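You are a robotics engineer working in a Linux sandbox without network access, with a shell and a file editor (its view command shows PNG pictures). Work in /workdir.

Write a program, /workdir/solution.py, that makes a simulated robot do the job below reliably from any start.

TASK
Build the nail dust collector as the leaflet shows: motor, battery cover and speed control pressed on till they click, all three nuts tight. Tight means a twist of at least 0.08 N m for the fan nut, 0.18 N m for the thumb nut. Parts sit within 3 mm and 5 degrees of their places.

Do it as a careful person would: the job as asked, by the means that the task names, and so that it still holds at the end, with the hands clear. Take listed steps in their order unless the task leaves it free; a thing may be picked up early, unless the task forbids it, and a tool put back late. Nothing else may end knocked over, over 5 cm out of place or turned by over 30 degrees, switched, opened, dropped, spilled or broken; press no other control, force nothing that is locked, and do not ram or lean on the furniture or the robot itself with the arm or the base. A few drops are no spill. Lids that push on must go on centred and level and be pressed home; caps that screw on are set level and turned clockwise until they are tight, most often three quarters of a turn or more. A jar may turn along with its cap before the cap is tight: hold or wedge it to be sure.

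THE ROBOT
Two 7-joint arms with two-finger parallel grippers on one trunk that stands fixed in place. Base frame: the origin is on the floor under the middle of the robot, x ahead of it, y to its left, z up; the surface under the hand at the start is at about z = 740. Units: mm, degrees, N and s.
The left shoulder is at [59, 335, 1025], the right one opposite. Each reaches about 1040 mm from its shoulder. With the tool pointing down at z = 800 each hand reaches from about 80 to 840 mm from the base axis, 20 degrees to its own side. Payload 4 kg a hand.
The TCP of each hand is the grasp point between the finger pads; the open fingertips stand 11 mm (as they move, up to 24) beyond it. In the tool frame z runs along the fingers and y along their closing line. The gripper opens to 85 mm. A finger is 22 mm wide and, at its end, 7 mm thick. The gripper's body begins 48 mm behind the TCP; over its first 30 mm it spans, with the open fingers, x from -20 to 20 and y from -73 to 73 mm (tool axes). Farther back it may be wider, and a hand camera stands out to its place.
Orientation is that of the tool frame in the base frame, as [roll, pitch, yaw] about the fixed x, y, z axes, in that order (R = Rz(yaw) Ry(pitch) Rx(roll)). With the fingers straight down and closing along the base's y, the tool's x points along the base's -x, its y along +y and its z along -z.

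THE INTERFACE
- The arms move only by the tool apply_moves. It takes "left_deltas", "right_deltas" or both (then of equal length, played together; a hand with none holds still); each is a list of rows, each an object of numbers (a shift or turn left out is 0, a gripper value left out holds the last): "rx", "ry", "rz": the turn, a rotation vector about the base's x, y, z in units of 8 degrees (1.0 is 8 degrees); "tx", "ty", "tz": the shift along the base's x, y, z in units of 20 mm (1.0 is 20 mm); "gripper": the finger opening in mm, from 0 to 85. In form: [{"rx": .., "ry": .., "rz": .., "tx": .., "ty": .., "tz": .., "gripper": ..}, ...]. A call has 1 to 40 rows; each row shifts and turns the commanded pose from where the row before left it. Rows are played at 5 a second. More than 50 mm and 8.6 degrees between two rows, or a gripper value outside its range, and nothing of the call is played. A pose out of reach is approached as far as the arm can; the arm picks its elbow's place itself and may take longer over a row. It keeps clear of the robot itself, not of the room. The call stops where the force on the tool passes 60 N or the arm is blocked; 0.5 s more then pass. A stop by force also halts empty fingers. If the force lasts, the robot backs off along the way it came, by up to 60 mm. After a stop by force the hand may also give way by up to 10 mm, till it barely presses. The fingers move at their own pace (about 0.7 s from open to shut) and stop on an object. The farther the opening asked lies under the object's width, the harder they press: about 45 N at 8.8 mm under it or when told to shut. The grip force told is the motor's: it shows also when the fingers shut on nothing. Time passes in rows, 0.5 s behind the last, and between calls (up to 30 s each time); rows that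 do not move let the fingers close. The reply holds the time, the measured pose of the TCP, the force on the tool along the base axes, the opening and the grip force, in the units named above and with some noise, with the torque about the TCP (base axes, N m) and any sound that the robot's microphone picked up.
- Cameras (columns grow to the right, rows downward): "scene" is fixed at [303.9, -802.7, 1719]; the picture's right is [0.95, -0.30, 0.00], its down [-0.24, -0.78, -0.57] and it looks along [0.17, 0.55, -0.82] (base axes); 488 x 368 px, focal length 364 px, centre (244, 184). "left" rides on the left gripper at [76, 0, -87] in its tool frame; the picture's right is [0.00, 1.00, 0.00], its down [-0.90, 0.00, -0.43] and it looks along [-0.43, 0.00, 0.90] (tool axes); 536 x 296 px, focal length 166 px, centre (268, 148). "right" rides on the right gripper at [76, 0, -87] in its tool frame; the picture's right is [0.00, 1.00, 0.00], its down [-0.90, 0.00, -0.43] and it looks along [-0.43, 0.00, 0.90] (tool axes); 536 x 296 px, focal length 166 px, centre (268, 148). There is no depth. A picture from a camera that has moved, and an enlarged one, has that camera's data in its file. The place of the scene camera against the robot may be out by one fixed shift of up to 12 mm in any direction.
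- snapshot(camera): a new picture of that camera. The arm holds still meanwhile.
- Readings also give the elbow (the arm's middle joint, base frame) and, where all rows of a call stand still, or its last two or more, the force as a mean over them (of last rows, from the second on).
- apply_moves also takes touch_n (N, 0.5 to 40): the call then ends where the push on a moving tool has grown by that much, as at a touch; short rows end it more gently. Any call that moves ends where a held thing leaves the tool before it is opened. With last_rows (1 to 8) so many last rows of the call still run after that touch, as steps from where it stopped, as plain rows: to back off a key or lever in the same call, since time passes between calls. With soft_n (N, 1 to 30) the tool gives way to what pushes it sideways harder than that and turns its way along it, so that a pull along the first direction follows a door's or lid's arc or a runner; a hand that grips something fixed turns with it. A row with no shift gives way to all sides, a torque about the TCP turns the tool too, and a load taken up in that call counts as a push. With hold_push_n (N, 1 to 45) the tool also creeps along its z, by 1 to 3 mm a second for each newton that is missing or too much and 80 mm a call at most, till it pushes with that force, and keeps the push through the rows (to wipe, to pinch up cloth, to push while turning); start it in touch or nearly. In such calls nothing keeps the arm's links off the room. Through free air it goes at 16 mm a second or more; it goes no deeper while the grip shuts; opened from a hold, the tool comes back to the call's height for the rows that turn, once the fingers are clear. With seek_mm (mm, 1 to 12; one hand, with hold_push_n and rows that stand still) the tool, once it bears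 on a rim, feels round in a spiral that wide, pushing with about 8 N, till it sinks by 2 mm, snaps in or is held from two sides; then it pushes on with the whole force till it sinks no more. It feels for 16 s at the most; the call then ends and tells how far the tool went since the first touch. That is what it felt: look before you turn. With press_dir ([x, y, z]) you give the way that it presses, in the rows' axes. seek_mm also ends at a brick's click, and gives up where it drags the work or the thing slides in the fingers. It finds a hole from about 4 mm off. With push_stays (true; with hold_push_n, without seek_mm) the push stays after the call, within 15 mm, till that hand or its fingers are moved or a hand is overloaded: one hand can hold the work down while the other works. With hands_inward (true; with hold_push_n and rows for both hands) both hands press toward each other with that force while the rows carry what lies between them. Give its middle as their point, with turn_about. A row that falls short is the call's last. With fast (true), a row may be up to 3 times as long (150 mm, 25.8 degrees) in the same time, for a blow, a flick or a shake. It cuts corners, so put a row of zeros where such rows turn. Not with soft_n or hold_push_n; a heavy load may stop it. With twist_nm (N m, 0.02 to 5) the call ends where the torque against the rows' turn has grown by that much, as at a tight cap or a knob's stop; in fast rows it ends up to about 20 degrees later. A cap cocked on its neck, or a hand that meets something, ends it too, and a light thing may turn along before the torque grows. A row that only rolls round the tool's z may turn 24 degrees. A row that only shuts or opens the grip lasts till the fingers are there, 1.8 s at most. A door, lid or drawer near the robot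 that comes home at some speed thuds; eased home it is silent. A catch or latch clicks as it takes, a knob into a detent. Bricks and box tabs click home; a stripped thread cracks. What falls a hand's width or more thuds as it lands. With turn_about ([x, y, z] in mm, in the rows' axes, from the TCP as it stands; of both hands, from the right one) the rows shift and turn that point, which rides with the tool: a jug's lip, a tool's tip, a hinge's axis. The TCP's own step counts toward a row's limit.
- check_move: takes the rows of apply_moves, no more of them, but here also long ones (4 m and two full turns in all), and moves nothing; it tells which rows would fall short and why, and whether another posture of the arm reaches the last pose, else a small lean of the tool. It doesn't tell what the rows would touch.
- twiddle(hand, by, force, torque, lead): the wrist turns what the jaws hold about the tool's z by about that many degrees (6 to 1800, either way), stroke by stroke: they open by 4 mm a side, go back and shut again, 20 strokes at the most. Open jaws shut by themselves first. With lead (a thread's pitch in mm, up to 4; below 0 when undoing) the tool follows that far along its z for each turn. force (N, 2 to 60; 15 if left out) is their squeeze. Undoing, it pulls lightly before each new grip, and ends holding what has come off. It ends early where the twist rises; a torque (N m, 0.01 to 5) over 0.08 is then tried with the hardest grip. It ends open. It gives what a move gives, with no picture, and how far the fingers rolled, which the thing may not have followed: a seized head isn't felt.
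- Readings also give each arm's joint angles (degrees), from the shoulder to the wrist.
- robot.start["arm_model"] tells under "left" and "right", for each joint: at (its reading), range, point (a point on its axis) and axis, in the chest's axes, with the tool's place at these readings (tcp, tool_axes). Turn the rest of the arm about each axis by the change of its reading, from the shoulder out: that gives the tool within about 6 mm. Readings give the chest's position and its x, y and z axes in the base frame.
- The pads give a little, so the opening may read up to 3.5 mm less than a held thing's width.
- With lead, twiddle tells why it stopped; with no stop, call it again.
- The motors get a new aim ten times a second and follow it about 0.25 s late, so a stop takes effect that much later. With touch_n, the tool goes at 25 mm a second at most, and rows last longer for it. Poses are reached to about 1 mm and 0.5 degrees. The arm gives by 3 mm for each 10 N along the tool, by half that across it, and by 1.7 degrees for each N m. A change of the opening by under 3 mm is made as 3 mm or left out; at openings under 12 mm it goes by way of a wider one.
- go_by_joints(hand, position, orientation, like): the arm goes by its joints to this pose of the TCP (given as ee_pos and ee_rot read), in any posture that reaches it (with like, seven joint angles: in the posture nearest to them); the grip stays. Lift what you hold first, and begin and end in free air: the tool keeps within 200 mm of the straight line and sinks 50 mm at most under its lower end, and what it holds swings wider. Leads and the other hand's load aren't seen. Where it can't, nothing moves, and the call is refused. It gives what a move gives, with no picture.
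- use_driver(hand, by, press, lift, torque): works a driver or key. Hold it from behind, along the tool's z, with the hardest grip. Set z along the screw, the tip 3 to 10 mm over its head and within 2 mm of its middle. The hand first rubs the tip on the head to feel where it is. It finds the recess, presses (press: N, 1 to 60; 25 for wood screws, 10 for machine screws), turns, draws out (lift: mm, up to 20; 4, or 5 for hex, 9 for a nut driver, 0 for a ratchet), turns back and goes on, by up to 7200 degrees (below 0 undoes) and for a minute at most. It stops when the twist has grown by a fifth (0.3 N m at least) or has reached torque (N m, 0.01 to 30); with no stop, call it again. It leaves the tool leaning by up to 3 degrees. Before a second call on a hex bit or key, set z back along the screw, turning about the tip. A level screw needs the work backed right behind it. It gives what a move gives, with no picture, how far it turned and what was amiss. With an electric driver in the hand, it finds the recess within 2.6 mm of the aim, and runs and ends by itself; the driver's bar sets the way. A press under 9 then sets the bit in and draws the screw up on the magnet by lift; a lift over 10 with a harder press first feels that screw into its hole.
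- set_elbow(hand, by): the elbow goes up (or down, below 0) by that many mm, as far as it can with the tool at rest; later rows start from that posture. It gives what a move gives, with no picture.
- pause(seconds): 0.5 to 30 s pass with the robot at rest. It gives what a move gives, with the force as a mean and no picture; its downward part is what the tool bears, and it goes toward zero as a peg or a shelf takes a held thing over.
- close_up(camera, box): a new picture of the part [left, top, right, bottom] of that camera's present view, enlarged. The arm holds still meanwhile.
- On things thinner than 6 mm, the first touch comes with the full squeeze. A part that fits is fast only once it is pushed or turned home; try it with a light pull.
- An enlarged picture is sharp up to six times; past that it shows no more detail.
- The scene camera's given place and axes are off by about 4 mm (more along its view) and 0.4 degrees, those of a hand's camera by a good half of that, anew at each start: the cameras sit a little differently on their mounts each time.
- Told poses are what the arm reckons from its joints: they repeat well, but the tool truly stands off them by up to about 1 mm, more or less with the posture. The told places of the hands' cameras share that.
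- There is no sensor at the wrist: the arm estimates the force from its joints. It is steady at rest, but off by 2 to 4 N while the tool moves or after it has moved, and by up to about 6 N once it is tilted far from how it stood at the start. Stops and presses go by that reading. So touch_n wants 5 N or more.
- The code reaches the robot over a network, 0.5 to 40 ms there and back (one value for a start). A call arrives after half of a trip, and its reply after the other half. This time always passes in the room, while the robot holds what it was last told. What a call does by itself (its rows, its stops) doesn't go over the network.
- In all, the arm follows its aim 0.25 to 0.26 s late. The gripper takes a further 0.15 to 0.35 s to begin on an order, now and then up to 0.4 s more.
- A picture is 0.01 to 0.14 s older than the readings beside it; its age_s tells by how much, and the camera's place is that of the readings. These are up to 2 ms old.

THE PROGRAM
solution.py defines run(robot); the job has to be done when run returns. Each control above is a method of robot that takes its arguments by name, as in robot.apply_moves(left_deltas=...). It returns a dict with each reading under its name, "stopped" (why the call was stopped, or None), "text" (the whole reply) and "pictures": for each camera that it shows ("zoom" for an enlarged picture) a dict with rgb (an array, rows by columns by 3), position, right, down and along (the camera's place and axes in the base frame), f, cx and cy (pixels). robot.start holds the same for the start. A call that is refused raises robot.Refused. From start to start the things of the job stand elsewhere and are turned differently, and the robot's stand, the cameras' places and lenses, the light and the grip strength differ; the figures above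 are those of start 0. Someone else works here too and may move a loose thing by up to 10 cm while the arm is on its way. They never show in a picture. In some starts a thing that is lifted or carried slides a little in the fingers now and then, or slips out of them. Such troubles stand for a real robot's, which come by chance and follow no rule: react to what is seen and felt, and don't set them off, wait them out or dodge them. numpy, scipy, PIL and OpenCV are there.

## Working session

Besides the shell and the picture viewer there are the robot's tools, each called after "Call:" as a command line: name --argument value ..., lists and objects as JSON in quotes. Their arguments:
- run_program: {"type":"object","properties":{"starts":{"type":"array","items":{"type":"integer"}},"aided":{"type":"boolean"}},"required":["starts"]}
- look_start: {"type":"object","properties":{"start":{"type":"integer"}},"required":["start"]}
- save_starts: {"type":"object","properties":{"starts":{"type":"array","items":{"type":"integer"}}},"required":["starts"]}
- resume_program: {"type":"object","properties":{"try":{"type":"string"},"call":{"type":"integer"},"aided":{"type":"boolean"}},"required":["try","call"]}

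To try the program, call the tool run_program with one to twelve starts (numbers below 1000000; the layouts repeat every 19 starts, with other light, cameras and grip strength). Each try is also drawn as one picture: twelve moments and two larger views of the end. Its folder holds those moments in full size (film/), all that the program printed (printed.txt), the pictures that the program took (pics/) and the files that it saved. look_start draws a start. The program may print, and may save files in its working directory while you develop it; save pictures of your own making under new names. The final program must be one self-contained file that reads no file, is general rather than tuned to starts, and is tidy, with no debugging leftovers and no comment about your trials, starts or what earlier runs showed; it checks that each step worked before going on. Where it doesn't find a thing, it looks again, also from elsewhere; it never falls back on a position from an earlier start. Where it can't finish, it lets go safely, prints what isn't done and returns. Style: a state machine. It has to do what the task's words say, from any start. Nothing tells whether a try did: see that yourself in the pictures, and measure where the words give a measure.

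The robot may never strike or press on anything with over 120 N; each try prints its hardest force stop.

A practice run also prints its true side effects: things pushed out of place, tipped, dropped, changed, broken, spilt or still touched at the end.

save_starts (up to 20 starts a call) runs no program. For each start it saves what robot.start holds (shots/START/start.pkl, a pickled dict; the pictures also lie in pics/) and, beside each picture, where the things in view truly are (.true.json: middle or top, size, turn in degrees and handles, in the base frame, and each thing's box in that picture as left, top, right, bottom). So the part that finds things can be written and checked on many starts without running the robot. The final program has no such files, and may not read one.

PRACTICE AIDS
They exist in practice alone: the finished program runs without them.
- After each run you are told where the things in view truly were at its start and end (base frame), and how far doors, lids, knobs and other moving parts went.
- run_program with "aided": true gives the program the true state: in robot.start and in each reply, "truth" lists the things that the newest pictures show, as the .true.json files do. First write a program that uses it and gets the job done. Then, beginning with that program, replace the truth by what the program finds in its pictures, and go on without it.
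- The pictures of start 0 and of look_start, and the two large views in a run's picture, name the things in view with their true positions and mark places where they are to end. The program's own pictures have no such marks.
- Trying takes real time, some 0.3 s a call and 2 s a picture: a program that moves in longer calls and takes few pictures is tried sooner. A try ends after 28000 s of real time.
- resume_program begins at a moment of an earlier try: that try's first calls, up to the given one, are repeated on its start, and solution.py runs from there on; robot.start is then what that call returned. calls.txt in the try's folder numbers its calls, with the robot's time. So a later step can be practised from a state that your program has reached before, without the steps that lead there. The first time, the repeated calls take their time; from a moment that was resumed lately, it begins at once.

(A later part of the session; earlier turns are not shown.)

Call:
run_program --starts '[0,4,28,32,33,36]' --aided true

```text
start 0: the program ran to its end; ended at 943 s after 509 calls; force stops 0; side effects: none; picture: runs/029_start0/film.png
truly, at the start (base frame, mm): fan wheel middle [488.0, 206.0, 748.0], turned -99.0 degrees; battery middle [667.0, -493.0, 772.0], turned -144.0 degrees; battery middle [727.0, -327.0, 772.0], turned 129.0 degrees; battery middle [706.0, -245.0, 772.0], turned -23.0 degrees; pleated filter middle [440.0, -329.0, 752.0], turned -86.0 degrees; pleated filter middle [546.0, -444.0, 752.0], turned -82.0 degrees; top grille middle [686.0, 168.0, 748.0], turned -127.0 degrees; wrist pad middle [447.0, -537.0, 755.0], turned -171.0 degrees; fan motor middle [722.0, -36.0, 758.0], turned -83.0 degrees; fan nut middle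 [401.0, 95.0, 746.0], turned 82.0 degrees; battery cover middle [661.0, -658.0, 756.0], turned 134.0 degrees; speed control middle [369.0, -189.0, 748.0], turned -146.0 degrees; thumb nut middle [510.0, 10.0, 746.0], turned 77.0 degrees; thumb nut middle [432.0, -92.0, 746.0], turned 42.0 degrees; collector housing middle [565.0, -151.0, 788.0], turned -90.0 degrees; battery rack middle [655.0, -360.0, 751.0], turned -90.0 degrees
truly, at the end (base frame, mm): fan wheel middle [590.0, -116.0, 772.0], turned -138.0 degrees; battery middle [665.0, -480.0, 749.0], turned -36.0 degrees; battery middle [638.0, -239.0, 777.0], turned 140.0 degrees; battery middle [706.0, -245.0, 772.0], turned -23.0 degrees; pleated filter middle [440.0, -329.0, 752.0], turned -86.0 degrees; pleated filter middle [546.0, -444.0, 752.0], turned -82.0 degrees; top grille middle [686.0, 168.0, 748.0], turned -127.0 degrees; wrist pad middle [447.0, -537.0, 755.0], turned -171.0 degrees; fan nut middle [590.0, -116.0, 787.0], turned 51.0 degrees; battery cover middle [661.0, -658.0, 756.0], turned 134.0 degrees; speed control middle [369.0, -189.0, 748.0], turned -146.0 degrees; thumb nut middle [510.0, 10.0, 746.0], turned 77.0 degrees; thumb nut middle [432.0, -92.0, 746.0], turned 42.0 degrees
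carry: dropped on purpose
the fan motor is in
the fan wheel is in
carry: dropped on purpose
the fan nut is in
carry: dropped on purpose
the battery is in
Not done: battery, battery, battery cover, speed control, filter, filter, grille, thumb nut, thumb nut, wrist pad (dropped on purpose).

start 4: the program ran to its end; ended at 946 s after 497 calls; force stops 0; side effects: none; picture: runs/029_start4/film.png
truly, at the start (base frame, mm): fan wheel middle [457.0, 165.0, 748.0], turned 153.0 degrees; battery middle [680.0, -474.0, 772.0], turned 121.0 degrees; battery middle [479.0, -270.0, 772.0], turned -107.0 degrees; battery middle [741.0, -112.0, 772.0], turned -154.0 degrees; pleated filter middle [596.0, -451.0, 752.0], turned 172.0 degrees; pleated filter middle [460.0, -484.0, 752.0], turned 179.0 degrees; top grille middle [664.0, 182.0, 748.0], turned 4.0 degrees; wrist pad middle [602.0, -623.0, 755.0], turned 66.0 degrees; fan motor middle [771.0, -52.0, 758.0], turned -109.0 degrees; fan nut middle [468.0, -70.0, 746.0], turned 109.0 degrees; battery cover middle [764.0, -503.0, 756.0], turned 89.0 degrees; speed control middle [424.0, -273.0, 748.0], turned -47.0 degrees; thumb nut middle [631.0, -345.0, 746.0], turned -101.0 degrees; thumb nut middle [418.0, -82.0, 746.0], turned -175.0 degrees; collector housing middle [615.0, -151.0, 788.0], turned -90.0 degrees; battery rack middle [705.0, -360.0, 751.0], turned -90.0 degrees
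truly, at the end (base frame, mm): fan wheel middle [639.0, -117.0, 772.0], turned 126.0 degrees; battery middle [633.0, -472.0, 758.0], turned 117.0 degrees; battery middle [688.0, -240.0, 777.0], turned -106.0 degrees; battery middle [741.0, -112.0, 772.0], turned -154.0 degrees; pleated filter middle [587.0, -449.0, 753.0], turned 173.0 degrees; pleated filter middle [460.0, -484.0, 752.0], turned 179.0 degrees; top grille middle [664.0, 182.0, 748.0], turned 4.0 degrees; wrist pad middle [602.0, -623.0, 755.0], turned 66.0 degrees; fan nut middle [640.0, -117.0, 787.0], turned 94.0 degrees; battery cover middle [764.0, -503.0, 756.0], turned 89.0 degrees; speed control middle [424.0, -273.0, 748.0], turned -47.0 degrees; thumb nut middle [631.0, -345.0, 746.0], turned -101.0 degrees; thumb nut middle [418.0, -82.0, 746.0], turned -175.0 degrees
carry: dropped on purpose
insert: the part slipped out of the fingers
the fan motor is in
the fan wheel is in
carry: dropped on purpose
insert: the fan nut found no thread
the fan nut is in
carry: dropped on purpose
the battery is in
Not done: battery, battery, battery cover, speed control, filter, filter, grille, thumb nut, thumb nut, wrist pad (dropped on purpose).

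start 28: the program ran to its end; ended at 850 s after 470 calls; force stops 0; side effects: none; picture: runs/029_start28/film.png
truly, at the start (base frame, mm): fan wheel middle [488.0, 194.0, 748.0], turned -109.0 degrees; battery middle [660.0, -295.0, 772.0], turned -110.0 degrees; battery middle [348.0, -132.0, 772.0], turned -178.0 degrees; battery middle [655.0, -338.0, 772.0], turned -37.0 degrees; pleated filter middle [431.0, -356.0, 752.0], turned -91.0 degrees; pleated filter middle [508.0, -483.0, 752.0], turned -97.0 degrees; top grille middle [674.0, 148.0, 748.0], turned 105.0 degrees; wrist pad middle [497.0, -662.0, 755.0], turned 27.0 degrees; fan motor middle [435.0, 20.0, 758.0], turned -92.0 degrees; fan nut middle [319.0, -15.0, 746.0], turned -113.0 degrees; battery cover middle [313.0, -430.0, 756.0], turned 2.0 degrees; speed control middle [317.0, -293.0, 748.0], turned -145.0 degrees; thumb nut middle [307.0, 192.0, 746.0], turned 19.0 degrees; thumb nut middle [377.0, -225.0, 746.0], turned -85.0 degrees; collector housing middle [515.0, -151.0, 788.0], turned -90.0 degrees; battery rack middle [605.0, -360.0, 751.0], turned -90.0 degrees
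truly, at the end (base frame, mm): fan wheel middle [540.0, -115.0, 772.0], turned -124.0 degrees; battery middle [668.0, -213.0, 749.0], turned 98.0 degrees; battery middle [348.0, -132.0, 772.0], turned -178.0 degrees; battery middle [589.0, -239.0, 777.0], turned -18.0 degrees; pleated filter middle [431.0, -356.0, 752.0], turned -91.0 degrees; pleated filter middle [508.0, -483.0, 752.0], turned -97.0 degrees; top grille middle [674.0, 148.0, 748.0], turned 105.0 degrees; wrist pad middle [497.0, -662.0, 755.0], turned 27.0 degrees; fan motor middle [540.0, -116.0, 768.0], turned 161.0 degrees; fan nut middle [540.0, -116.0, 787.0], turned 172.0 degrees; battery cover middle [313.0, -430.0, 756.0], turned 2.0 degrees; speed control middle [317.0, -293.0, 748.0], turned -145.0 degrees; thumb nut middle [307.0, 192.0, 746.0], turned 19.0 degrees; thumb nut middle [377.0, -225.0, 746.0], turned -85.0 degrees; battery rack middle [605.0, -360.0, 751.0], turned -90.0 degrees
carry: dropped on purpose
the fan motor is in
the fan wheel is in
carry: dropped on purpose
the fan nut is in
carry: dropped on purpose
the battery is in
Not done: battery, battery, battery cover, speed control, filter, filter, grille, thumb nut, thumb nut, wrist pad (dropped on purpose).

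start 32: the program ran to its end; ended at 1596 s after 905 calls; force stops 0; side effects: dc spinner is still touched; picture: runs/029_start32/film.png
truly, at the start (base frame, mm): fan wheel middle [391.0, 344.0, 748.0], turned 144.0 degrees; battery middle [677.0, -9.0, 772.0], turned -113.0 degrees; battery middle [550.0, -291.0, 772.0], turned 177.0 degrees; battery middle [343.0, -91.0, 772.0], turned 105.0 degrees; pleated filter middle [433.0, -259.0, 752.0], turned -86.0 degrees; pleated filter middle [440.0, -355.0, 752.0], turned -90.0 degrees; top grille middle [598.0, 330.0, 748.0], turned 34.0 degrees; wrist pad middle [469.0, -488.0, 755.0], turned -54.0 degrees; fan motor middle [582.0, 177.0, 758.0], turned -64.0 degrees; fan nut middle [316.0, 50.0, 746.0], turned -15.0 degrees; battery cover middle [641.0, -403.0, 756.0], turned 12.0 degrees; speed control middle [330.0, -32.0, 748.0], turned 134.0 degrees; thumb nut middle [653.0, -78.0, 746.0], turned 51.0 degrees; thumb nut middle [292.0, -326.0, 746.0], turned -79.0 degrees; collector housing middle [515.0, -51.0, 788.0], turned -90.0 degrees; battery rack middle [605.0, -260.0, 751.0], turned -90.0 degrees
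truly, at the end (base frame, mm): fan wheel middle [300.0, 480.0, 961.0], turned -118.0 degrees; battery middle [677.0, -9.0, 772.0], turned -113.0 degrees; battery middle [550.0, -291.0, 772.0], turned 177.0 degrees; battery middle [343.0, -91.0, 772.0], turned 105.0 degrees; pleated filter middle [433.0, -259.0, 752.0], turned -86.0 degrees; pleated filter middle [440.0, -355.0, 752.0], turned -90.0 degrees; top grille middle [598.0, 330.0, 748.0], turned 34.0 degrees; wrist pad middle [469.0, -488.0, 755.0], turned -54.0 degrees; fan motor middle [300.0, 480.0, 957.0], turned 132.0 degrees; fan nut middle [300.0, 480.0, 976.0], turned 35.0 degrees; battery cover middle [641.0, -403.0, 756.0], turned 12.0 degrees; speed control middle [330.0, -32.0, 748.0], turned 134.0 degrees; thumb nut middle [653.0, -78.0, 746.0], turned 51.0 degrees; thumb nut middle [292.0, -326.0, 746.0], turned -79.0 degrees
carry: dropped on purpose
grasp: the part slipped out of the fingers
the fan motor is in
carry: dropped on purpose
the fan wheel is in
carry: dropped on purpose
insert: the fan nut found no thread
tamp: the fan nut did not go down
insert: the fan nut found no thread
set_down: the hand met something on its way down
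set_down: the hand met something on its way down
set_down: the hand met something on its way down
set_down: the hand met something on its way down
set_down: the hand met something on its way down
set_down: the hand met something on its way down
set_down: the hand met something on its way down
set_down: the hand met something on its way down
set_down: the hand met something on its way down
set_down: the hand met something on its way down
set_down: the hand met something on its way down
set_down: the hand met something on its way down
set_down: the hand met something on its way down
carry: the part slipped out of the fingers
screw: the fingers did not close on the part
screw: the fan nut did not get tight
Not done: fan nut, battery, battery, battery, battery cover, speed control, filter, filter, grille, thumb nut, thumb nut, wrist pad (dev time limit).

start 33: the program ran to its end; ended at 737 s after 403 calls; force stops 0; side effects: none; picture: runs/029_start33/film.png
truly, at the start (base frame, mm): fan wheel middle [542.0, 396.0, 748.0], turned 121.0 degrees; battery middle [405.0, -191.0, 772.0], turned -112.0 degrees; battery middle [440.0, -49.0, 772.0], turned 34.0 degrees; battery middle [645.0, -269.0, 772.0], turned 32.0 degrees; pleated filter middle [502.0, -205.0, 752.0], turned -87.0 degrees; pleated filter middle [530.0, -309.0, 752.0], turned -86.0 degrees; top grille middle [768.0, 337.0, 748.0], turned -129.0 degrees; wrist pad middle [580.0, -444.0, 755.0], turned -50.0 degrees; fan motor middle [416.0, 166.0, 758.0], turned 111.0 degrees; fan nut middle [774.0, -67.0, 746.0], turned 78.0 degrees; battery cover middle [797.0, -344.0, 756.0], turned -69.0 degrees; speed control middle [497.0, 168.0, 748.0], turned 117.0 degrees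; thumb nut middle [617.0, 157.0, 746.0], turned -31.0 degrees; thumb nut middle [650.0, -169.0, 746.0], turned -96.0 degrees; collector housing middle [615.0, -1.0, 788.0], turned -90.0 degrees; battery rack middle [705.0, -210.0, 751.0], turned -90.0 degrees
truly, at the end (base frame, mm): fan wheel middle [639.0, 35.0, 772.0], turned 76.0 degrees; battery middle [405.0, -191.0, 772.0], turned -112.0 degrees; battery middle [688.0, -89.0, 777.0], turned 20.0 degrees; battery middle [646.0, -350.0, 749.0], turned -12.0 degrees; pleated filter middle [502.0, -205.0, 752.0], turned -87.0 degrees; pleated filter middle [530.0, -309.0, 752.0], turned -86.0 degrees; top grille middle [768.0, 337.0, 748.0], turned -129.0 degrees; wrist pad middle [580.0, -444.0, 755.0], turned -50.0 degrees; fan motor middle [640.0, 34.0, 768.0], turned -38.0 degrees; fan nut middle [640.0, 34.0, 787.0], turned -91.0 degrees; battery cover middle [797.0, -344.0, 756.0], turned -69.0 degrees; speed control middle [497.0, 168.0, 748.0], turned 117.0 degrees; thumb nut middle [617.0, 157.0, 746.0], turned -31.0 degrees; thumb nut middle [650.0, -169.0, 746.0], turned -96.0 degrees
the fan motor is in
carry: dropped on purpose
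the fan wheel is in
examine: what seemed to be the speed control could not be made out
the fan nut is in
carry: dropped on purpose
the battery is in
Not done: battery, battery, battery cover, speed control, filter, filter, grille, thumb nut, thumb nut, wrist pad (dropped on purpose).

start 36: the program ran to its end; ended at 1506 s after 750 calls; force stops 0; side effects: none; picture: runs/029_start36/film.png
truly, at the start (base frame, mm): fan wheel middle [496.0, 357.0, 748.0], turned -149.0 degrees; battery middle [643.0, -235.0, 772.0], turned -131.0 degrees; battery middle [427.0, -140.0, 772.0], turned -118.0 degrees; battery middle [797.0, 134.0, 772.0], turned -105.0 degrees; pleated filter middle [570.0, -397.0, 752.0], turned 11.0 degrees; pleated filter middle [540.0, -255.0, 752.0], turned -90.0 degrees; top grille middle [694.0, 318.0, 748.0], turned 166.0 degrees; wrist pad middle [420.0, -247.0, 755.0], turned -77.0 degrees; fan motor middle [475.0, 71.0, 758.0], turned -69.0 degrees; fan nut middle [378.0, 296.0, 746.0], turned 10.0 degrees; battery cover middle [593.0, -161.0, 756.0], turned 135.0 degrees; speed control middle [440.0, 223.0, 748.0], turned 100.0 degrees; thumb nut middle [478.0, -31.0, 746.0], turned -98.0 degrees; thumb nut middle [419.0, -17.0, 746.0], turned -152.0 degrees; collector housing middle [615.0, 49.0, 788.0], turned -90.0 degrees
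truly, at the end (base frame, mm): fan wheel middle [640.0, 83.0, 773.0], turned 172.0 degrees; battery middle [643.0, -235.0, 772.0], turned -131.0 degrees; battery middle [427.0, -140.0, 772.0], turned -118.0 degrees; battery middle [797.0, 134.0, 772.0], turned -105.0 degrees; pleated filter middle [570.0, -397.0, 752.0], turned 11.0 degrees; pleated filter middle [540.0, -255.0, 752.0], turned -90.0 degrees; top grille middle [694.0, 318.0, 748.0], turned 166.0 degrees; wrist pad middle [420.0, -247.0, 755.0], turned -77.0 degrees; fan motor middle [640.0, 84.0, 768.0], turned 89.0 degrees; fan nut middle [502.0, 176.0, 752.0], turned -85.0 degrees; battery cover middle [593.0, -161.0, 756.0], turned 135.0 degrees; speed control middle [515.0, 380.0, 748.0], turned 114.0 degrees; thumb nut middle [478.0, -31.0, 746.0], turned -98.0 degrees; thumb nut middle [419.0, -17.0, 746.0], turned -152.0 degrees
carry: dropped on purpose
examine: what seemed to be the fan motor could not be made out
the fan motor is in
the fan wheel is in
carry: dropped on purpose
Not done: fan nut, battery, battery, battery, battery cover, speed control, filter, filter, grille, thumb nut, thumb nut, wrist pad (dev time limit).
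```

```bash
cd /workdir; for s in 0 4 28 33; do echo "--- $s pops $(grep -c 'heard.* pop' runs/029_start$s/log.txt)"; grep -E "DROP|MADE|MOVE|SUSPECT|AXIS|TROUBLE" runs/029_start$s/log.txt | sed -E "s/\['v[0-9]+', 'v[0-9]+', 'v[0-9]+'\]//; s/guess \[[^]]*\] //; s/ +/ /g; s/ from \[[^]]*\]//" | cut -c1-130; done
```

```text
--- 0 pops 2
 95.8 MOVE left fan motor to [542.3 119.1 758. ] lean 8 > 8 w 18 tilt 90 > 90 cpu 11.3
 137.1 DROP fan motor lean 0 at [680. 4.8 928.9]
 176.5 MADE fan motor t90 -> [687.3 -8. 757.7] t90 | truth e0.8 t90 z[739.0, 777.0] cpu 5
 198.6 MOVE left fan motor to [512.9 111.3 757.7] lean 8 > 8 w 36 tilt 90 > 90 cpu 11.2
 263.2 MADE fan motor t90 -> [529.7 96.1 757.9] t90 | truth e0.3 t90 z[736.0, 780.0] cpu 5
 263.2 MOVE left fan motor to [581.5 50.5 740. ] lean 36 > 54 w 36 tilt 90 > 0 cpu 4.9
 344.9 MADE fan motor t0 -> [581.2 50.5 761.5] t0 | truth e0.7 t0 z[740.0, 784.0] cpu 6
 344.9 MOVE left fan motor final lean 0 > 0 w 36 tilt 0 > 0 cpu 0.6
 414.8 MOVE left fan wheel final lean 0 > 0 w 30 tilt 0 > 0 cpu 0.4
 455.4 MOVE left fan nut final lean 0 > 0 w 25 tilt 0 > 0 cpu 0.2
 476.3 DROP fan nut lean 0 at [409.8 84.7 906.7]
 532.5 MADE fan nut t0 -> [439.1 185.1 752.4] t90 | truth e0.5 t90 z[735.0, 769.0] cpu 2
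 532.5 MOVE left fan nut to [481.5 100.5 740. ] lean 25 > 65 w 25 tilt 90 > 0 cpu 0.9
 607.4 MADE fan nut t0 -> [481.6 99.8 745.5] t0 | truth e0.7 t0 z[740.0, 751.0] cpu 4
 607.4 MOVE left fan nut final lean 0 > 0 w 25 tilt 0 > 0 cpu 0.2
 662.4 AXIS [-0.22, 0.16, 5.7]
 803.2 MOVE right battery final lean 0 > 0 w 18 tilt 0 > 0 cpu 0.6
 825.1 DROP battery lean 60 at [ 659.5 -441.7 955.9]
 862.9 MADE battery t90 -> [ 664.5 -480.6 749. ] t90 | truth e0.7 t90 z[739.0, 759.0] cpu 2
 894.6 MADE battery t0 -> [ 726. -327.2 772. ] t0 | truth e1.0 t0 z[740.0, 805.0] cpu 2
 894.6 MOVE right battery final lean 0 > 0 w 18 tilt 0 > 0 cpu 0.6
--- 4 pops 3
 97.1 MOVE left fan motor to [508.9 37.4 758. ] lean 16 > 16 w 18 tilt 90 > 90 cpu 8.8
 146.5 DROP fan motor lean 0 at [697.1 -16.2 929.9]
 196.6 MADE fan motor t0 -> [688. 19. 761.5] t0 | truth e1.1 t0 z[740.0, 784.0] cpu 5
 210.3 MOVE right fan motor final lean 0 > 0 w 36 tilt 0 > 0 cpu 0.3
 239.9 !! TROUBLE Slipped the part slipped out of the fingers
 268.7 MOVE right fan wheel final lean 0 > 0 w 30 tilt 0 > 0 cpu 0.3
 305.0 MOVE right fan nut final lean 0 > 0 w 25 tilt 0 > 0 cpu 0.3
 325.1 DROP fan nut lean 40 at [500.3 -79.4 906.7]
 357.1 MADE fan nut t0 -> [473.9 -50.8 745.5] t0 | truth e0.9 t180 z[740.0, 751.0] cpu 4
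 357.1 MOVE right fan nut final lean 0 > 0 w 25 tilt 0 > 0 cpu 0.4
 400.3 !! TROUBLE Trouble the fan nut found no thread
 454.9 MADE fan nut t180 -> [478.7 51. 745.5] t180 | no truth cpu 4
 454.9 MOVE left fan nut to [482.2 50.9 752.5] lean 66 > 24 w 25 tilt 180 > 90 cpu 2.8
 542.5 MADE fan nut t90 -> [475. 52.1 752.5] t90 | truth e0.5 t90 z[735.0, 769.0] cpu 2
 542.5 MOVE left fan nut to [477.5 48.2 740. ] lean 25 > 65 w 25 tilt 90 > 0 cpu 2.0
 620.3 MADE fan nut t0 -> [477.8 47.9 745.5] t0 | truth e1.1 t0 z[740.0, 751.0] cpu 4
 632.1 MOVE right fan nut final lean 0 > 0 w 25 tilt 0 > 0 cpu 0.3
 678.4 AXIS [0.46, -0.48, 5.7]
 804.4 MOVE right battery final lean 0 > 0 w 18 tilt 0 > 0 cpu 0.6
 831.2 DROP battery lean 40 at [ 679.1 -470.1 955.5]
 865.1 MADE filter t0 -> [ 585.8 -449.3 752.2] t0 | truth e1.5 t0 z[740.0, 765.0] cpu 2
 896.1 MADE battery t90 -> [ 631.9 -472.4 758. ] t109 | truth e1.2 t72 z[736.0, 781.0] cpu 2
 896.1 MOVE right battery final lean 0 > 0 w 18 tilt 0 > 0 cpu 0.6
--- 28 pops 2
 94.5 MOVE left fan motor to [349.9 145.7 758. ] lean 8 > 8 w 36 tilt 90 > 90 cpu 7.6
 138.6 DROP fan motor lean 60 at [424.7 40.8 913.9]
 207.2 MADE fan motor t90 -> [439.5 119.5 754. ] t120 | truth e1.3 t121 z[725.0, 782.0] cpu 5
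 226.1 MOVE right fan motor to [357.8 66.3 757.8] lean 14 > 16 w 36 tilt 120 > 90 cpu 6.2
 293.5 MADE fan motor t90 -> [367.4 86. 757.8] t90 | truth e1.1 t90 z[739.0, 777.0] cpu 5
 293.5 MOVE left fan motor to [393.5 59.9 740. ] lean 48 > 42 w 36 tilt 90 > 0 cpu 4.6
 383.1 MADE fan motor t0 -> [393.6 59.9 761.5] t0 | truth e0.8 t0 z[740.0, 784.0] cpu 5
 383.1 MOVE left fan motor final lean 0 > 0 w 36 tilt 0 > 0 cpu 0.5
 451.9 MOVE left fan wheel final lean 0 > 0 w 30 tilt 0 > 0 cpu 0.4
 490.0 MOVE left fan nut final lean 0 > 0 w 25 tilt 0 > 0 cpu 0.2
 510.9 DROP fan nut lean 45.0 at [341.7 -25. 906.3]
 544.0 MADE fan nut t0 -> [417.9 -17.1 745.5] t0 | truth e1.4 t0 z[740.0, 751.0] cpu 4
 544.0 MOVE right fan nut final lean 0 > 0 w 25 tilt 0 > 0 cpu 0.4
 595.1 AXIS [-0.24, 0.28, 5.7]
 714.2 MOVE right battery final lean 0 > 0 w 18 tilt 0 > 0 cpu 0.6
 739.5 DROP battery lean 0 at [ 659. -294.7 955.4]
 773.2 MADE battery t90 -> [ 668.7 -212.5 749. ] t90 | truth e0.8 t90 z[739.0, 759.0] cpu 1
 804.0 MADE battery t0 -> [ 654.9 -337.7 772. ] t0 | truth e0.3 t0 z[740.0, 805.0] cpu 1
 804.0 MOVE right battery final lean 0 > 0 w 18 tilt 0 > 0 cpu 0.7
--- 33 pops 2
 97.7 MOVE left fan motor to [469.9 259.1 740. ] lean 48 > 42 w 36 tilt 90 > 0 cpu 1.8
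 167.4 MOVE left fan motor final lean 0 > 0 w 36 tilt 0 > 0 cpu 0.3
 226.1 MOVE left fan wheel final lean 0 > 0 w 30 tilt 0 > 0 cpu 0.4
 245.7 DROP fan wheel lean 0 at [549.9 366.6 912.1]
 277.0 MADE fan wheel t0 -> [550.2 366.5 748.4] t0 | truth e0.7 t0 z[740.0, 757.0] cpu 4
 277.0 MOVE left fan wheel final lean 0 > 0 w 30 tilt 0 > 0 cpu 0.4
 333.5 MOVE right fan nut to [469.9 259.1 740. ] lean 8 > 8 w 25 tilt 0 > 0 cpu 4.9
 402.7 MADE speed control t0 -> None | truth e176.9 t0 z[740.0, 756.0] cpu 1
 402.7 !! TROUBLE Trouble what seemed to be the speed control could not be made out
 435.4 MADE speed control t0 -> [496.4 168.3 748.2] t0 | truth e0.7 t0 z[740.0, 756.0] cpu 4
 435.4 MOVE left fan nut final lean 0 > 0 w 25 tilt 0 > 0 cpu 0.2
 490.1 AXIS [-0.23, 0.28, 5.7]
 625.6 MOVE right battery final lean 0 > 0 w 18 tilt 0 > 0 cpu 0.8
 649.9 DROP battery lean 40 at [ 646.2 -264.9 955.6]
 682.8 MADE battery t90 -> [ 646.1 -349.9 748.9] t90 | truth e0.1 t90 z[736.0, 762.0] cpu 2
 682.8 MOVE right battery final lean 0 > 0 w 18 tilt 0 > 0 cpu 0.6
```

```bash
cd /workdir && for s in 32 36; do echo "--- $s pops $(grep -c 'heard.* pop' runs/029_start$s/log.txt)"; grep -E "DROP|MADE|MOVE|SUSPECT|AXIS|TROUBLE" runs/029_start$s/log.txt | grep -v "met something" | sed -E "s/, 'v[0-9]+', 'v[0-9]+'\]/]/; s/guess \[[^]]*\] //; s/ +/ /g; s/ from \[[^]]*\]//" | cut -c1-130; done
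```

```text
--- 32 pops 4
 96.7 MOVE left fan motor to [434.6 200.1 758. ] lean 0 > 0 w 36 tilt 90 > 90 cpu 6.0
 139.8 DROP fan motor lean 40 at [555.3 186.1 913.4]
 199.8 MADE fan motor ['v18'] t0 -> [545.7 211.3 761.5] t0 | truth e0.9 t0 z[740.0, 784.0] cpu 5
 199.8 MOVE left fan motor final lean 0 > 0 w 36 tilt 0 > 0 cpu 0.3
 222.3 !! TROUBLE Slipped the part slipped out of the fingers
 280.2 MADE fan motor ['v29'] t0 -> [551.7 210.2 761.5] t0 | truth e0.9 t0 z[740.0, 784.0] cpu 5
 280.2 MOVE left fan motor final lean 0 > 0 w 36 tilt 0 > 0 cpu 0.5
 341.2 MOVE left fan wheel final lean 0 > 0 w 30 tilt 0 > 0 cpu 0.4
 361.0 DROP fan wheel lean 0 at [411.9 294.1 912.8]
 416.2 MADE fan wheel ['v47'] t0 -> [411.2 297. 748.4] t0 | truth e1.1 t0 z[740.0, 757.0] cpu 3
 427.6 MOVE right fan wheel final lean 0 > 0 w 30 tilt 0 > 0 cpu 0.4
 470.4 MOVE right fan nut final lean 0 > 0 w 25 tilt 0 > 0 cpu 0.3
 489.3 DROP fan nut lean 36.0 at [319.2 48.1 907.6]
 531.3 MADE fan nut ['v61'] t0 -> [369. 278.7 745.5] t0 | truth e0.8 t180 z[740.0, 751.0] cpu 3
 531.3 MOVE left fan nut final lean 0 > 0 w 25 tilt 0 > 0 cpu 0.1
 572.1 !! TROUBLE Trouble the fan nut found no thread
 622.0 MADE fan nut ['v71'] t180 -> [503.7 164.9 745.5] t180 | truth e1.0 t180 z[740.0, 751.0] cpu 4
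 622.0 MOVE left fan nut to [508.8 164.3 752.5] lean 66 > 24 w 25 tilt 180 > 90 cpu 1.9
 719.8 MADE fan nut ['v79'] t90 -> [503.5 165.2 752.5] t90 | truth e0.7 t90 z[735.0, 769.0] cpu 2
 719.8 MOVE left fan nut to [503.3 164.3 740. ] lean 25 > 65 w 25 tilt 90 > 0 cpu 1.2
 795.6 MADE fan nut ['v87'] t0 -> [503. 163.9 745.5] t0 | truth e0.5 t0 z[740.0, 751.0] cpu 3
 795.6 MOVE left fan nut final lean 0 > 0 w 25 tilt 0 > 0 cpu 0.2
 849.1 AXIS [0.03, -0.19, 5.7]
 936.9 !! TROUBLE Trouble the fan nut did not go down
 997.8 SUSPECT fan nut [535.4 1.7 792.4]
1024.6 MADE fan nut ['v104'] t0 -> [536.4 -3.4 787.9] t0 | truth e0.8 t0 z[783.0, 794.0] cpu 3
1024.6 MOVE left fan nut final lean 0 > 0 w 25 tilt 0 > 0 cpu 0.3
1060.2 !! TROUBLE Trouble the fan nut found no thread
1216.2 !! TROUBLE Slipped the part slipped out of the fingers
1271.3 MADE fan nut ['v130'] t0 -> [662.5 212.2 781.7] t0 | truth e0.6 t0 z[777.0, 788.0] cpu 4
1304.7 MADE fan nut ['v133'] t0 -> [662.5 212.1 782. ] t0 | truth e0.5 t0 z[777.0, 788.0] cpu 4
1304.7 MOVE left fan nut final lean 0 > 0 w 25 tilt 0 > 0 cpu 0.2
1354.7 AXIS [-0.31, -0.22, 5.7]
1429.4 !! TROUBLE Trouble the fingers did not close on the part
1466.9 AXIS [-0.55, -0.16, 1.24]
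1585.9 !! TROUBLE Trouble the fan nut did not get tight
--- 36 pops 0
 129.2 MOVE right fan motor to [424.1 123.3 758. ] lean 0 > 0 w 36 tilt 90 > 90 cpu 7.4
 150.6 DROP fan motor lean 0 at [459.3 93.3 919.4]
 219.3 MADE fan motor ['v18'] t90 -> None | truth e301.1 t121 z[726.0, 780.0] cpu 1
 219.3 !! TROUBLE Trouble what seemed to be the fan motor could not be made out
 283.4 MADE fan motor ['v26'] t90 -> [496.1 17.4 753.4] t121 | truth e1.5 t121 z[726.0, 780.0] cpu 3
 283.4 MOVE left fan motor to [394.8 143.9 757.9] lean 42 > 30 w 18 tilt 121 > 90 cpu 7.9
 364.9 MADE fan motor ['v34'] t90 -> [414.8 153. 757.9] t90 | truth e1.3 t90 z[738.0, 778.0] cpu 4
 364.9 MOVE left fan motor to [413.4 104.7 740. ] lean 30 > 60 w 36 tilt 90 > 0 cpu 4.1
 438.5 MADE fan motor ['v42'] t0 -> [413.5 104.8 761.5] t0 | truth e0.7 t0 z[740.0, 784.0] cpu 5
 438.5 MOVE left fan motor final lean 0 > 0 w 36 tilt 0 > 0 cpu 0.5
 502.9 MOVE left fan wheel final lean 0 > 0 w 30 tilt 0 > 0 cpu 0.3
 541.4 MOVE left fan nut final lean 0 > 0 w 25 tilt 0 > 0 cpu 0.1
 562.7 DROP fan nut lean 24.0 at [406.3 273.3 906.5]
 618.2 MADE fan nut ['v67'] t0 -> [500.9 176.2 752.3] t90 | truth e1.2 t90 z[735.0, 769.0] cpu 2
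 618.2 MOVE left speed control to [513.4 379.7 740. ] lean 0 > 0 w 24 tilt 0 > 0 cpu 27.6
 684.6 MOVE left speed control to [513.4 379.7 740. ] lean 0 > 0 w 24 tilt 0 > 0 cpu 28.8
 744.8 MOVE left speed control to [513.4 379.7 740. ] lean 0 > 0 w 24 tilt 0 > 0 cpu 23.2
 799.7 MOVE left speed control to [513.4 379.7 740. ] lean 0 > 0 w 24 tilt 0 > 0 cpu 20.3
 851.1 MOVE left speed control to [513.4 379.7 740. ] lean 0 > 0 w 24 tilt 0 > 0 cpu 27.4
 910.3 MOVE left speed control to [513.4 379.7 740. ] lean 0 > 0 w 24 tilt 0 > 0 cpu 25.1
 966.9 MOVE left speed control to [513.4 379.7 740. ] lean 0 > 0 w 24 tilt 0 > 0 cpu 21.4
1019.7 MOVE left speed control to [513.4 379.7 740. ] lean 0 > 0 w 24 tilt 0 > 0 cpu 23.7
1074.8 MOVE left speed control to [513.4 379.7 740. ] lean 0 > 0 w 24 tilt 0 > 0 cpu 28.2
1134.5 MOVE left speed control to [513.4 379.7 740. ] lean 0 > 0 w 24 tilt 0 > 0 cpu 29.0
1194.8 MOVE left speed control to [513.4 379.7 740. ] lean 0 > 0 w 24 tilt 0 > 0 cpu 29.7
1256.2 MOVE left speed control to [513.4 379.7 740. ] lean 0 > 0 w 24 tilt 0 > 0 cpu 31.9
1318.1 MOVE left speed control to [513.4 379.7 740. ] lean 0 > 0 w 24 tilt 0 > 0 cpu 31.1
1379.6 MOVE left speed control to [513.4 379.7 740. ] lean 0 > 0 w 24 tilt 0 > 0 cpu 31.2
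1441.1 MOVE left speed control to [513.4 379.7 740. ] lean 0 > 0 w 24 tilt 0 > 0 cpu 31.3
```

```bash
cd /workdir && awk '$1>835 && $1<975' runs/029_start32/log.txt | cut -c1-200 | sed -E "s/apply //; s/, 'press_dir': \[[^]]*\]//; s/ +/ /g; s/#[0-9]+ l //; s/\| truth-fit/|/" | grep -v "^ [0-9.]* 3r d(0.0 0.0 0.0 rz0) ->" | cut -c1-165
```

```text
 835.7 1r d(-0.7 0.5 -2.5 rz0) -> [540.4 -16.8 812.5] yaw 108.2 ln 0.2 F [-0.2 -1.1 0.6] Mz 0.17 w 25.6/40 
 840.5 12r d(0.0 0.0 -0.8 rz-288) {'twist_nm': 0.45} -> [540.8 -16.3 812. ] yaw -179.7 ln 0.2 F [ 1. -0.2 2. ] Mz 0.11 w 25.6/40 heard: pop 
 841.2 1r d(0.7 -0.5 2.8 rz0) -> [540.9 -16.3 812. ] yaw -179.7 ln 0.1 F [ 0.9 -0.9 -2.7] Mz 0.08 w 25.6/40 
 842.5 2r d(0.0 0.0 0.0 rz0) g33 -> [540.9 -16.3 812. ] yaw -179.7 ln 0.1 F [ 1. -1. -3.] Mz 0.10 w 32.3/0 heard: snap 
 843.6 FIT fan nut v95 sup 0.96 seen 0.74 d [-0.08, -0.07, 0.0] [0.0, 0.0, -0.0] at [540.1 -16.2 786.7] yaw 123.3 | [-0.1, 0.2, -0.2] tilt 0 yaw -38.0 z [787.0, 798.
 847.3 8r d(0.0 0.0 0.0 rz180) -> [540.5 -16. 813. ] yaw 0.2 ln 0.1 F [ 0.1 -0.7 -0.1] Mz 0.00 w 32.3/0 
 849.1 FIT fan nut v96 sup 0.97 seen 0.73 d [0.14, -0.32, 0.0] [0.0, 0.0, -0.0] at [540.4 -16.4 786.7] yaw 123.3 | [-0.4, 0.4, -0.2] tilt 0 yaw -38.0 z [787.0, 798.0
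 849.1 AXIS [0.03, -0.19, 5.7]
 851.5 5r d(0.0 0.0 0.0 rz108) -> [540.2 -16.4 811.7] yaw 108.3 ln 0.2 F [ 0.1 -1.2 -0.1] Mz 0.05 w 32.3/0 
 852.2 1r d(-0.5 -0.2 -0.3 rz0) -> [540.4 -16.3 811.9] yaw 108.1 ln 0.1 F [ 0. -1.2 -0.3] Mz 0.06 w 32.3/0 
 853.5 2r d(0.0 0.0 0.0 rz0) g15 -> [540.6 -17.1 812.1] yaw 108.1 ln 0.2 F [ 1.1 -3. 2.9] Mz 0.06 w 25.6/42 
 854.2 1r d(-0.7 0.5 -2.5 rz0) -> [540.6 -17.1 812.1] yaw 108.1 ln 0.3 F [ 1.4 -2.4 5.6] Mz 0.06 w 25.6/42 
 858.8 12r d(0.0 0.0 -0.8 rz-288) {'twist_nm': 0.45} -> [540.8 -16.4 811.1] yaw -179.5 ln 0.2 F [ 0.3 -0.5 3.9] Mz -0.10 w 25.6/42 
 859.5 1r d(0.7 -0.5 2.7 rz0) -> [540.8 -16.4 811.1] yaw -179.9 ln 0.2 F [ 1.4 -0.7 0.7] Mz 0.00 w 25.2/42 
 860.9 2r d(0.0 0.0 0.0 rz0) g33 -> [540. -16.4 810.8] yaw -179.9 ln 0.2 F [-1. -2. -0.7] Mz 0.14 w 33.2/0 
 865.5 12r d(0.0 0.0 0.0 rz288) -> [540. -17.4 811.3] yaw 108.3 ln 0.2 F [-0.3 -0.1 0.4] Mz -0.14 w 33.2/0 
 866.1 1r d(-0.1 0.0 -0.2 rz0) -> [540. -17. 810.6] yaw 108.0 ln 0.1 F [-0.6 0.1 0.3] Mz -0.10 w 33.2/0 
 867.5 2r d(0.0 0.0 0.0 rz0) g15 -> [540.4 -16.9 810.9] yaw 108.0 ln 0.1 F [1. 0.3 0.4] Mz -0.18 w 24.8/37 
 868.1 1r d(-0.7 0.5 -2.5 rz0) -> [540.4 -16.9 810.9] yaw 108.0 ln 0.2 F [1.2 0.3 4.9] Mz -0.19 w 24.8/38 
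 874.8 12r d(0.0 0.0 -0.8 rz-288) {'twist_nm': 0.45} -> [540.3 -16.8 810. ] yaw -179.8 ln 0.2 F [0.9 0.8 2.8] Mz 0.10 w 24.4/35 heard: pop 
 875.5 1r d(0.6 -0.5 2.4 rz0) -> [540.5 -16.9 810. ] yaw -179.8 ln 0.2 F [0.8 0.6 1.7] Mz 0.11 w 24.4/35 
 876.8 2r d(0.0 0.0 0.0 rz0) g33 -> [540.1 -16.8 808.8] yaw -179.8 ln 0.2 F [ 0.6 0.5 -1.1] Mz 0.08 w 33.2/0 heard: snap 
 881.6 12r d(0.0 0.0 0.0 rz288) -> [539.6 -17.2 808.7] yaw 108.4 ln 0.3 F [-1.2 -0.7 -1.1] Mz 0.09 w 33.2/0 
 882.3 1r d(0.0 -0.0 0.1 rz0) -> [539.7 -16.9 808.6] yaw 108.2 ln 0.3 F [-1. -0.8 -1. ] Mz 0.09 w 33.2/0 
 883.8 2r d(0.0 0.0 0.0 rz0) g15 -> [540.2 -16.8 808.8] yaw 108.2 ln 0.3 F [ 0.8 -0.5 -0.3] Mz 0.01 w 26.0/42 
 884.5 1r d(-0.7 0.5 -2.5 rz0) -> [540.2 -16.8 808.8] yaw 108.2 ln 0.4 F [ 1.4 -0.9 2.4] Mz 0.03 w 26.0/41 
 889.1 12r d(0.0 0.0 -0.8 rz-288) {'twist_nm': 0.45} -> [540.5 -16.6 808.2] yaw -179.5 ln 0.5 F [ 1.7 -0.6 1.7] Mz 0.02 w 26.0/41 
 889.8 1r d(0.4 -0.3 1.4 rz0) -> [540.5 -16.6 808.2] yaw -179.5 ln 0.5 F [ 2.8 0.2 -0.6] Mz 0.02 w 26.0/41 
 891.1 2r d(0.0 0.0 0.0 rz0) g33 -> [539.3 -17. 807.3] yaw -179.9 ln 0.1 F [-0.2 -0.5 -1.1] Mz -0.05 w 32.8/0 
 895.6 12r d(0.0 0.0 0.0 rz288) -> [539.7 -16.4 806.6] yaw 108.6 ln 0.3 F [-0.5 -0.9 -0.7] Mz 0.03 w 32.8/0 
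 896.4 1r d(0.3 -0.2 1.1 rz0) -> [539.6 -16.8 807.4] yaw 108.4 ln 0.2 F [-0.4 -0.8 -1. ] Mz -0.06 w 32.8/0 
 897.6 2r d(0.0 0.0 0.0 rz0) g15 -> [539.9 -16.7 807.6] yaw 108.4 ln 0.2 F [ 0.7 -0.7 -0.8] Mz -0.06 w 25.2/40 
 898.4 1r d(-0.7 0.5 -2.5 rz0) -> [539.9 -16.7 807.6] yaw 108.4 ln 0.3 F [ 1.1 -1. 1.7] Mz -0.07 w 25.2/40 
 902.9 12r d(0.0 0.0 -0.8 rz-288) {'twist_nm': 0.45} -> [540.1 -16.3 806.7] yaw -180.0 ln 0.4 F [0.9 1.3 2.4] Mz 0.07 w 24.8/38 
 903.6 1r d(0.2 -0.1 0.7 rz0) -> [540.1 -16.4 806.7] yaw -180.0 ln 0.5 F [0.7 1.2 2.5] Mz 0.03 w 24.8/39 
 904.9 2r d(0.0 0.0 0.0 rz0) g33 -> [539.4 -16.9 804.5] yaw -179.6 ln 0.2 F [0.5 0.4 0.2] Mz 0.10 w 33.6/0 
 909.6 12r d(0.0 0.0 0.0 rz288) -> [539.4 -16.8 805.3] yaw 108.3 ln 0.1 F [ 0.7 -0.6 -2.9] Mz 0.01 w 33.6/0 
 910.3 1r d(0.5 -0.3 1.8 rz0) -> [539.4 -17. 806.4] yaw 108.3 ln 0.1 F [ 0. -0.5 -2.6] Mz -0.02 w 33.6/0 
 911.8 2r d(0.0 0.0 0.0 rz0) g15 -> [540.1 -16.9 806.6] yaw 108.2 ln 0.1 F [ 0.2 -0.3 -2.4] Mz 0.00 w 25.6/43 
 912.5 1r d(-0.7 0.5 -2.5 rz0) -> [540.1 -16.8 806.6] yaw 108.2 ln 0.3 F [ 1.5 -0.9 1. ] Mz -0.03 w 25.6/43 
 917.1 12r d(0.0 0.0 -0.8 rz-288) {'twist_nm': 0.45} -> [540.2 -16.6 805.8] yaw -179.6 ln 0.1 F [ 0.1 -0.5 2.7] Mz 0.12 w 25.6/43 heard: pop 
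 917.8 1r d(0.2 -0.1 0.6 rz0) -> [540.1 -16.5 805.9] yaw -179.7 ln 0.2 F [-0.2 -0.7 1.9] Mz 0.15 w 25.6/43 
 919.1 2r d(0.0 0.0 0.0 rz0) g33 -> [539.4 -16.3 803.7] yaw -179.8 ln 0.2 F [-0.6 -2.1 -0.8] Mz 0.23 w 33.2/0 
 923.8 12r d(0.0 0.0 0.0 rz288) -> [539.5 -16.8 803.6] yaw 108.4 ln 0.1 F [-0.1 -0.4 0. ] Mz -0.05 w 33.2/0 
 923.8 == RELEASE 2 fan nut
 924.5 1r d(-0.6 0.4 -2.2 rz0) -> [539.3 -16.1 801.5] yaw 108.3 ln 0.2 F [-0.2 -0.3 -0.2] Mz 0.06 w 33.2/0 
 925.5 2r d(0.0 0.0 0.0 rz0) g31 -> [539.4 -16. 801.5] yaw 108.3 ln 0.2 F [ 0.1 -0.3 -0.6] Mz 0.02 w 31.2/2 
 926.7 3r d(0.0 0.0 26.7 rz0) -> [538.7 -15.8 827.8] yaw 108.3 ln 0.1 F [ 0. -0.8 -2.6] Mz -0.19 w 31.2/3 
 926.7 == TAMP 2 fan nut
 928.0 2r d(0.0 0.0 0.0 rz0) g8 -> [538.7 -15.8 827.4] yaw 108.3 ln 0.1 F [-0.2 -0.6 -1.8] Mz -0.20 w 31.2/44 
 930.1 8r d(0.0 0.0 -18.6 rz0) {'touch_n': 6} -> [538.9 -16. 809.6] yaw 108.3 ln 0.1 F [-1.4 -0.4 -1.1] Mz 0.17 w 31.2/44 
 932.0 7r d(0.0 0.0 0.0 rz0) {'hold_push_n': 20} -> [538.6 -14.4 801.1] yaw 108.2 ln 1.2 F [ 4.2 -3. 18.
 933.9 7r d(0.0 0.0 0.0 rz0) {'hold_push_n': 3} -> [538.5 -14.6 801.1] yaw 108.3 ln 0.8 F [ 3.6 -2.3 1.5]
 935.4 5r d(0.0 0.0 40.5 rz0) -> [536.5 -14.1 839.7] yaw 108.3 ln 0.3 F [ 0.4 -2. -8.5] Mz -0.21 w 31.2/43 
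 936.9 2r d(0.0 0.0 0.0 rz0) g60 -> [536.4 -13.8 839.6] yaw 108.3 ln 0.2 F [-0.1 -2.2 -0.9] Mz -0.05 w 60.1/0 
 936.9 !! TROUBLE Trouble the fan nut did not go down
 936.9 == RECOVER 2 fan nut
 937.8 2r d(0.0 0.0 0.0 rz0) g60 -> [536.4 -13.8 839.5] yaw 108.3 ln 0.2 F [-0.3 -2.2 -1. ] Mz -0.06 w 60.1/0 
 938.9 3r d(0.0 0.0 56.2 rz0) -> [535.9 -14.4 896.3] yaw 108.3 ln 0.3 F [-1.1 -0.8 -2.4] Mz -0.06 w 60.1/0 
 938.9 == RESUME 2 fan nut
 940.5 2r d(0.0 0.0 0.0 rz0) g37 -> [536. -14.3 896.1] yaw 108.3 ln 0.2 F [-0.9 -0.6 -1.7] Mz -0.09 w 36.8/0 
 943.7 go_by -> [533.6 -13.8 901.8] yaw 39.3 ln 7.6 F [-1.9 -0.4 -0.7] Mz -0.11 w 36.8/0 q[ 48 52 32 56 -24 85 -61] 
 947.5 go_by -> [540.2 -16.1 896.6] yaw -35.7 ln 0.2 F [ 0.6 -0.9 -1.8] Mz -0.05 w 36.8/0 q[35 45 0 66 0 68 0] 
 950.1 6r d(0.0 0.0 0.0 rz144) -> [540.3 -15.8 897.6] yaw 108.3 ln 0.2 F [-1. -0.4 -0.5] Mz -0.11 w 36.8/0 
 951.2 FIT housing v97 sup 0.54 seen 0.74 d [-2.87, -4.12, 0.0] [0.0, 0.0, 2.0] at [537.4 -20.2 740. ] yaw 2.2 | [-0.7, 17.2, -0.2] tilt 0 yaw -88.0 z [740.0, 837.0]
 951.2 FIT fan nut v98 sup 0.16 seen 0.54 d [0.01, 0.11, -4.64] [0.0, 0.0, -0.0] at [537.4 -20.1 779.6] yaw 125.3 | [-1.4, 16.1, 2.9] tilt 0 yaw -33.0 z [783.0, 794.
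 951.2 == PLAN 2 fan nut
 951.2 == SURVEY 2 fan nut
 955.2 go_by -> [416.5 233.8 953.2] yaw 65.0 ln 11.8 F [-0.7 -1.1 0.4] Mz 0.07 w 36.8/0 q[ 32 18 34 107 -23 65 -53] 
 960.1 go_by -> [ 300. 480.8 1000.4] yaw 0.1 ln 0.1 F [-0.2 -0.9 0.5] Mz -0.19 w 36.8/0 q[-17 0 16 116 0 64 32] 
 963.4 #550 r go_by -> [ 388.5 -249.9 1035.5] yaw 0.5 ln 5.9 F [-0.3 -0.1 2. ] Mz -0.09 w 32.8/0 q[ 15 3 -3 106 6 68 -20] 
 965.5 #551 r go_by -> [ 479. -20.3 1069.4] yaw -0.0 ln 11.1 F [-1.8 -1.1 0.7] Mz -0.13 w 32.8/0 q[ 39 23 -2 74 8 74 -43] 
 966.6 #552 r 3r d(0.0 0.0 0.0 rz0) -> [ 478.8 -20.4 1070.4] yaw 0.0 ln 11.2 F [-1.5 -0.6 0.8] Mz -0.11 w 32.8/0 
 966.6 REVIEW ['v99'] GONE housing(537,-20,t0|e17 t0) NEW housing(536,-4,t0|e1 t0) LACK fan nut cpu 1.5
 966.6 DISCOVER 0.55 ['v99'] LACK fan nut cpu 0.0
 970.4 #557 r go_by -> [ 389.5 -250.3 1035.7] yaw 0.8 ln 5.8 F [0.7 3.8 2.5] Mz -0.17 w 32.8/0 q[ 20 3 3 106 5 68 -18] 
 973.7 #558 r go_by -> [ 299.4 -479.9 999.8] yaw -0.2 ln 0.2 F [0.2 2.4 1.7] Mz -0.15 w 32.8/0 q[ -7 -1 25 117 1 64 32] 
```

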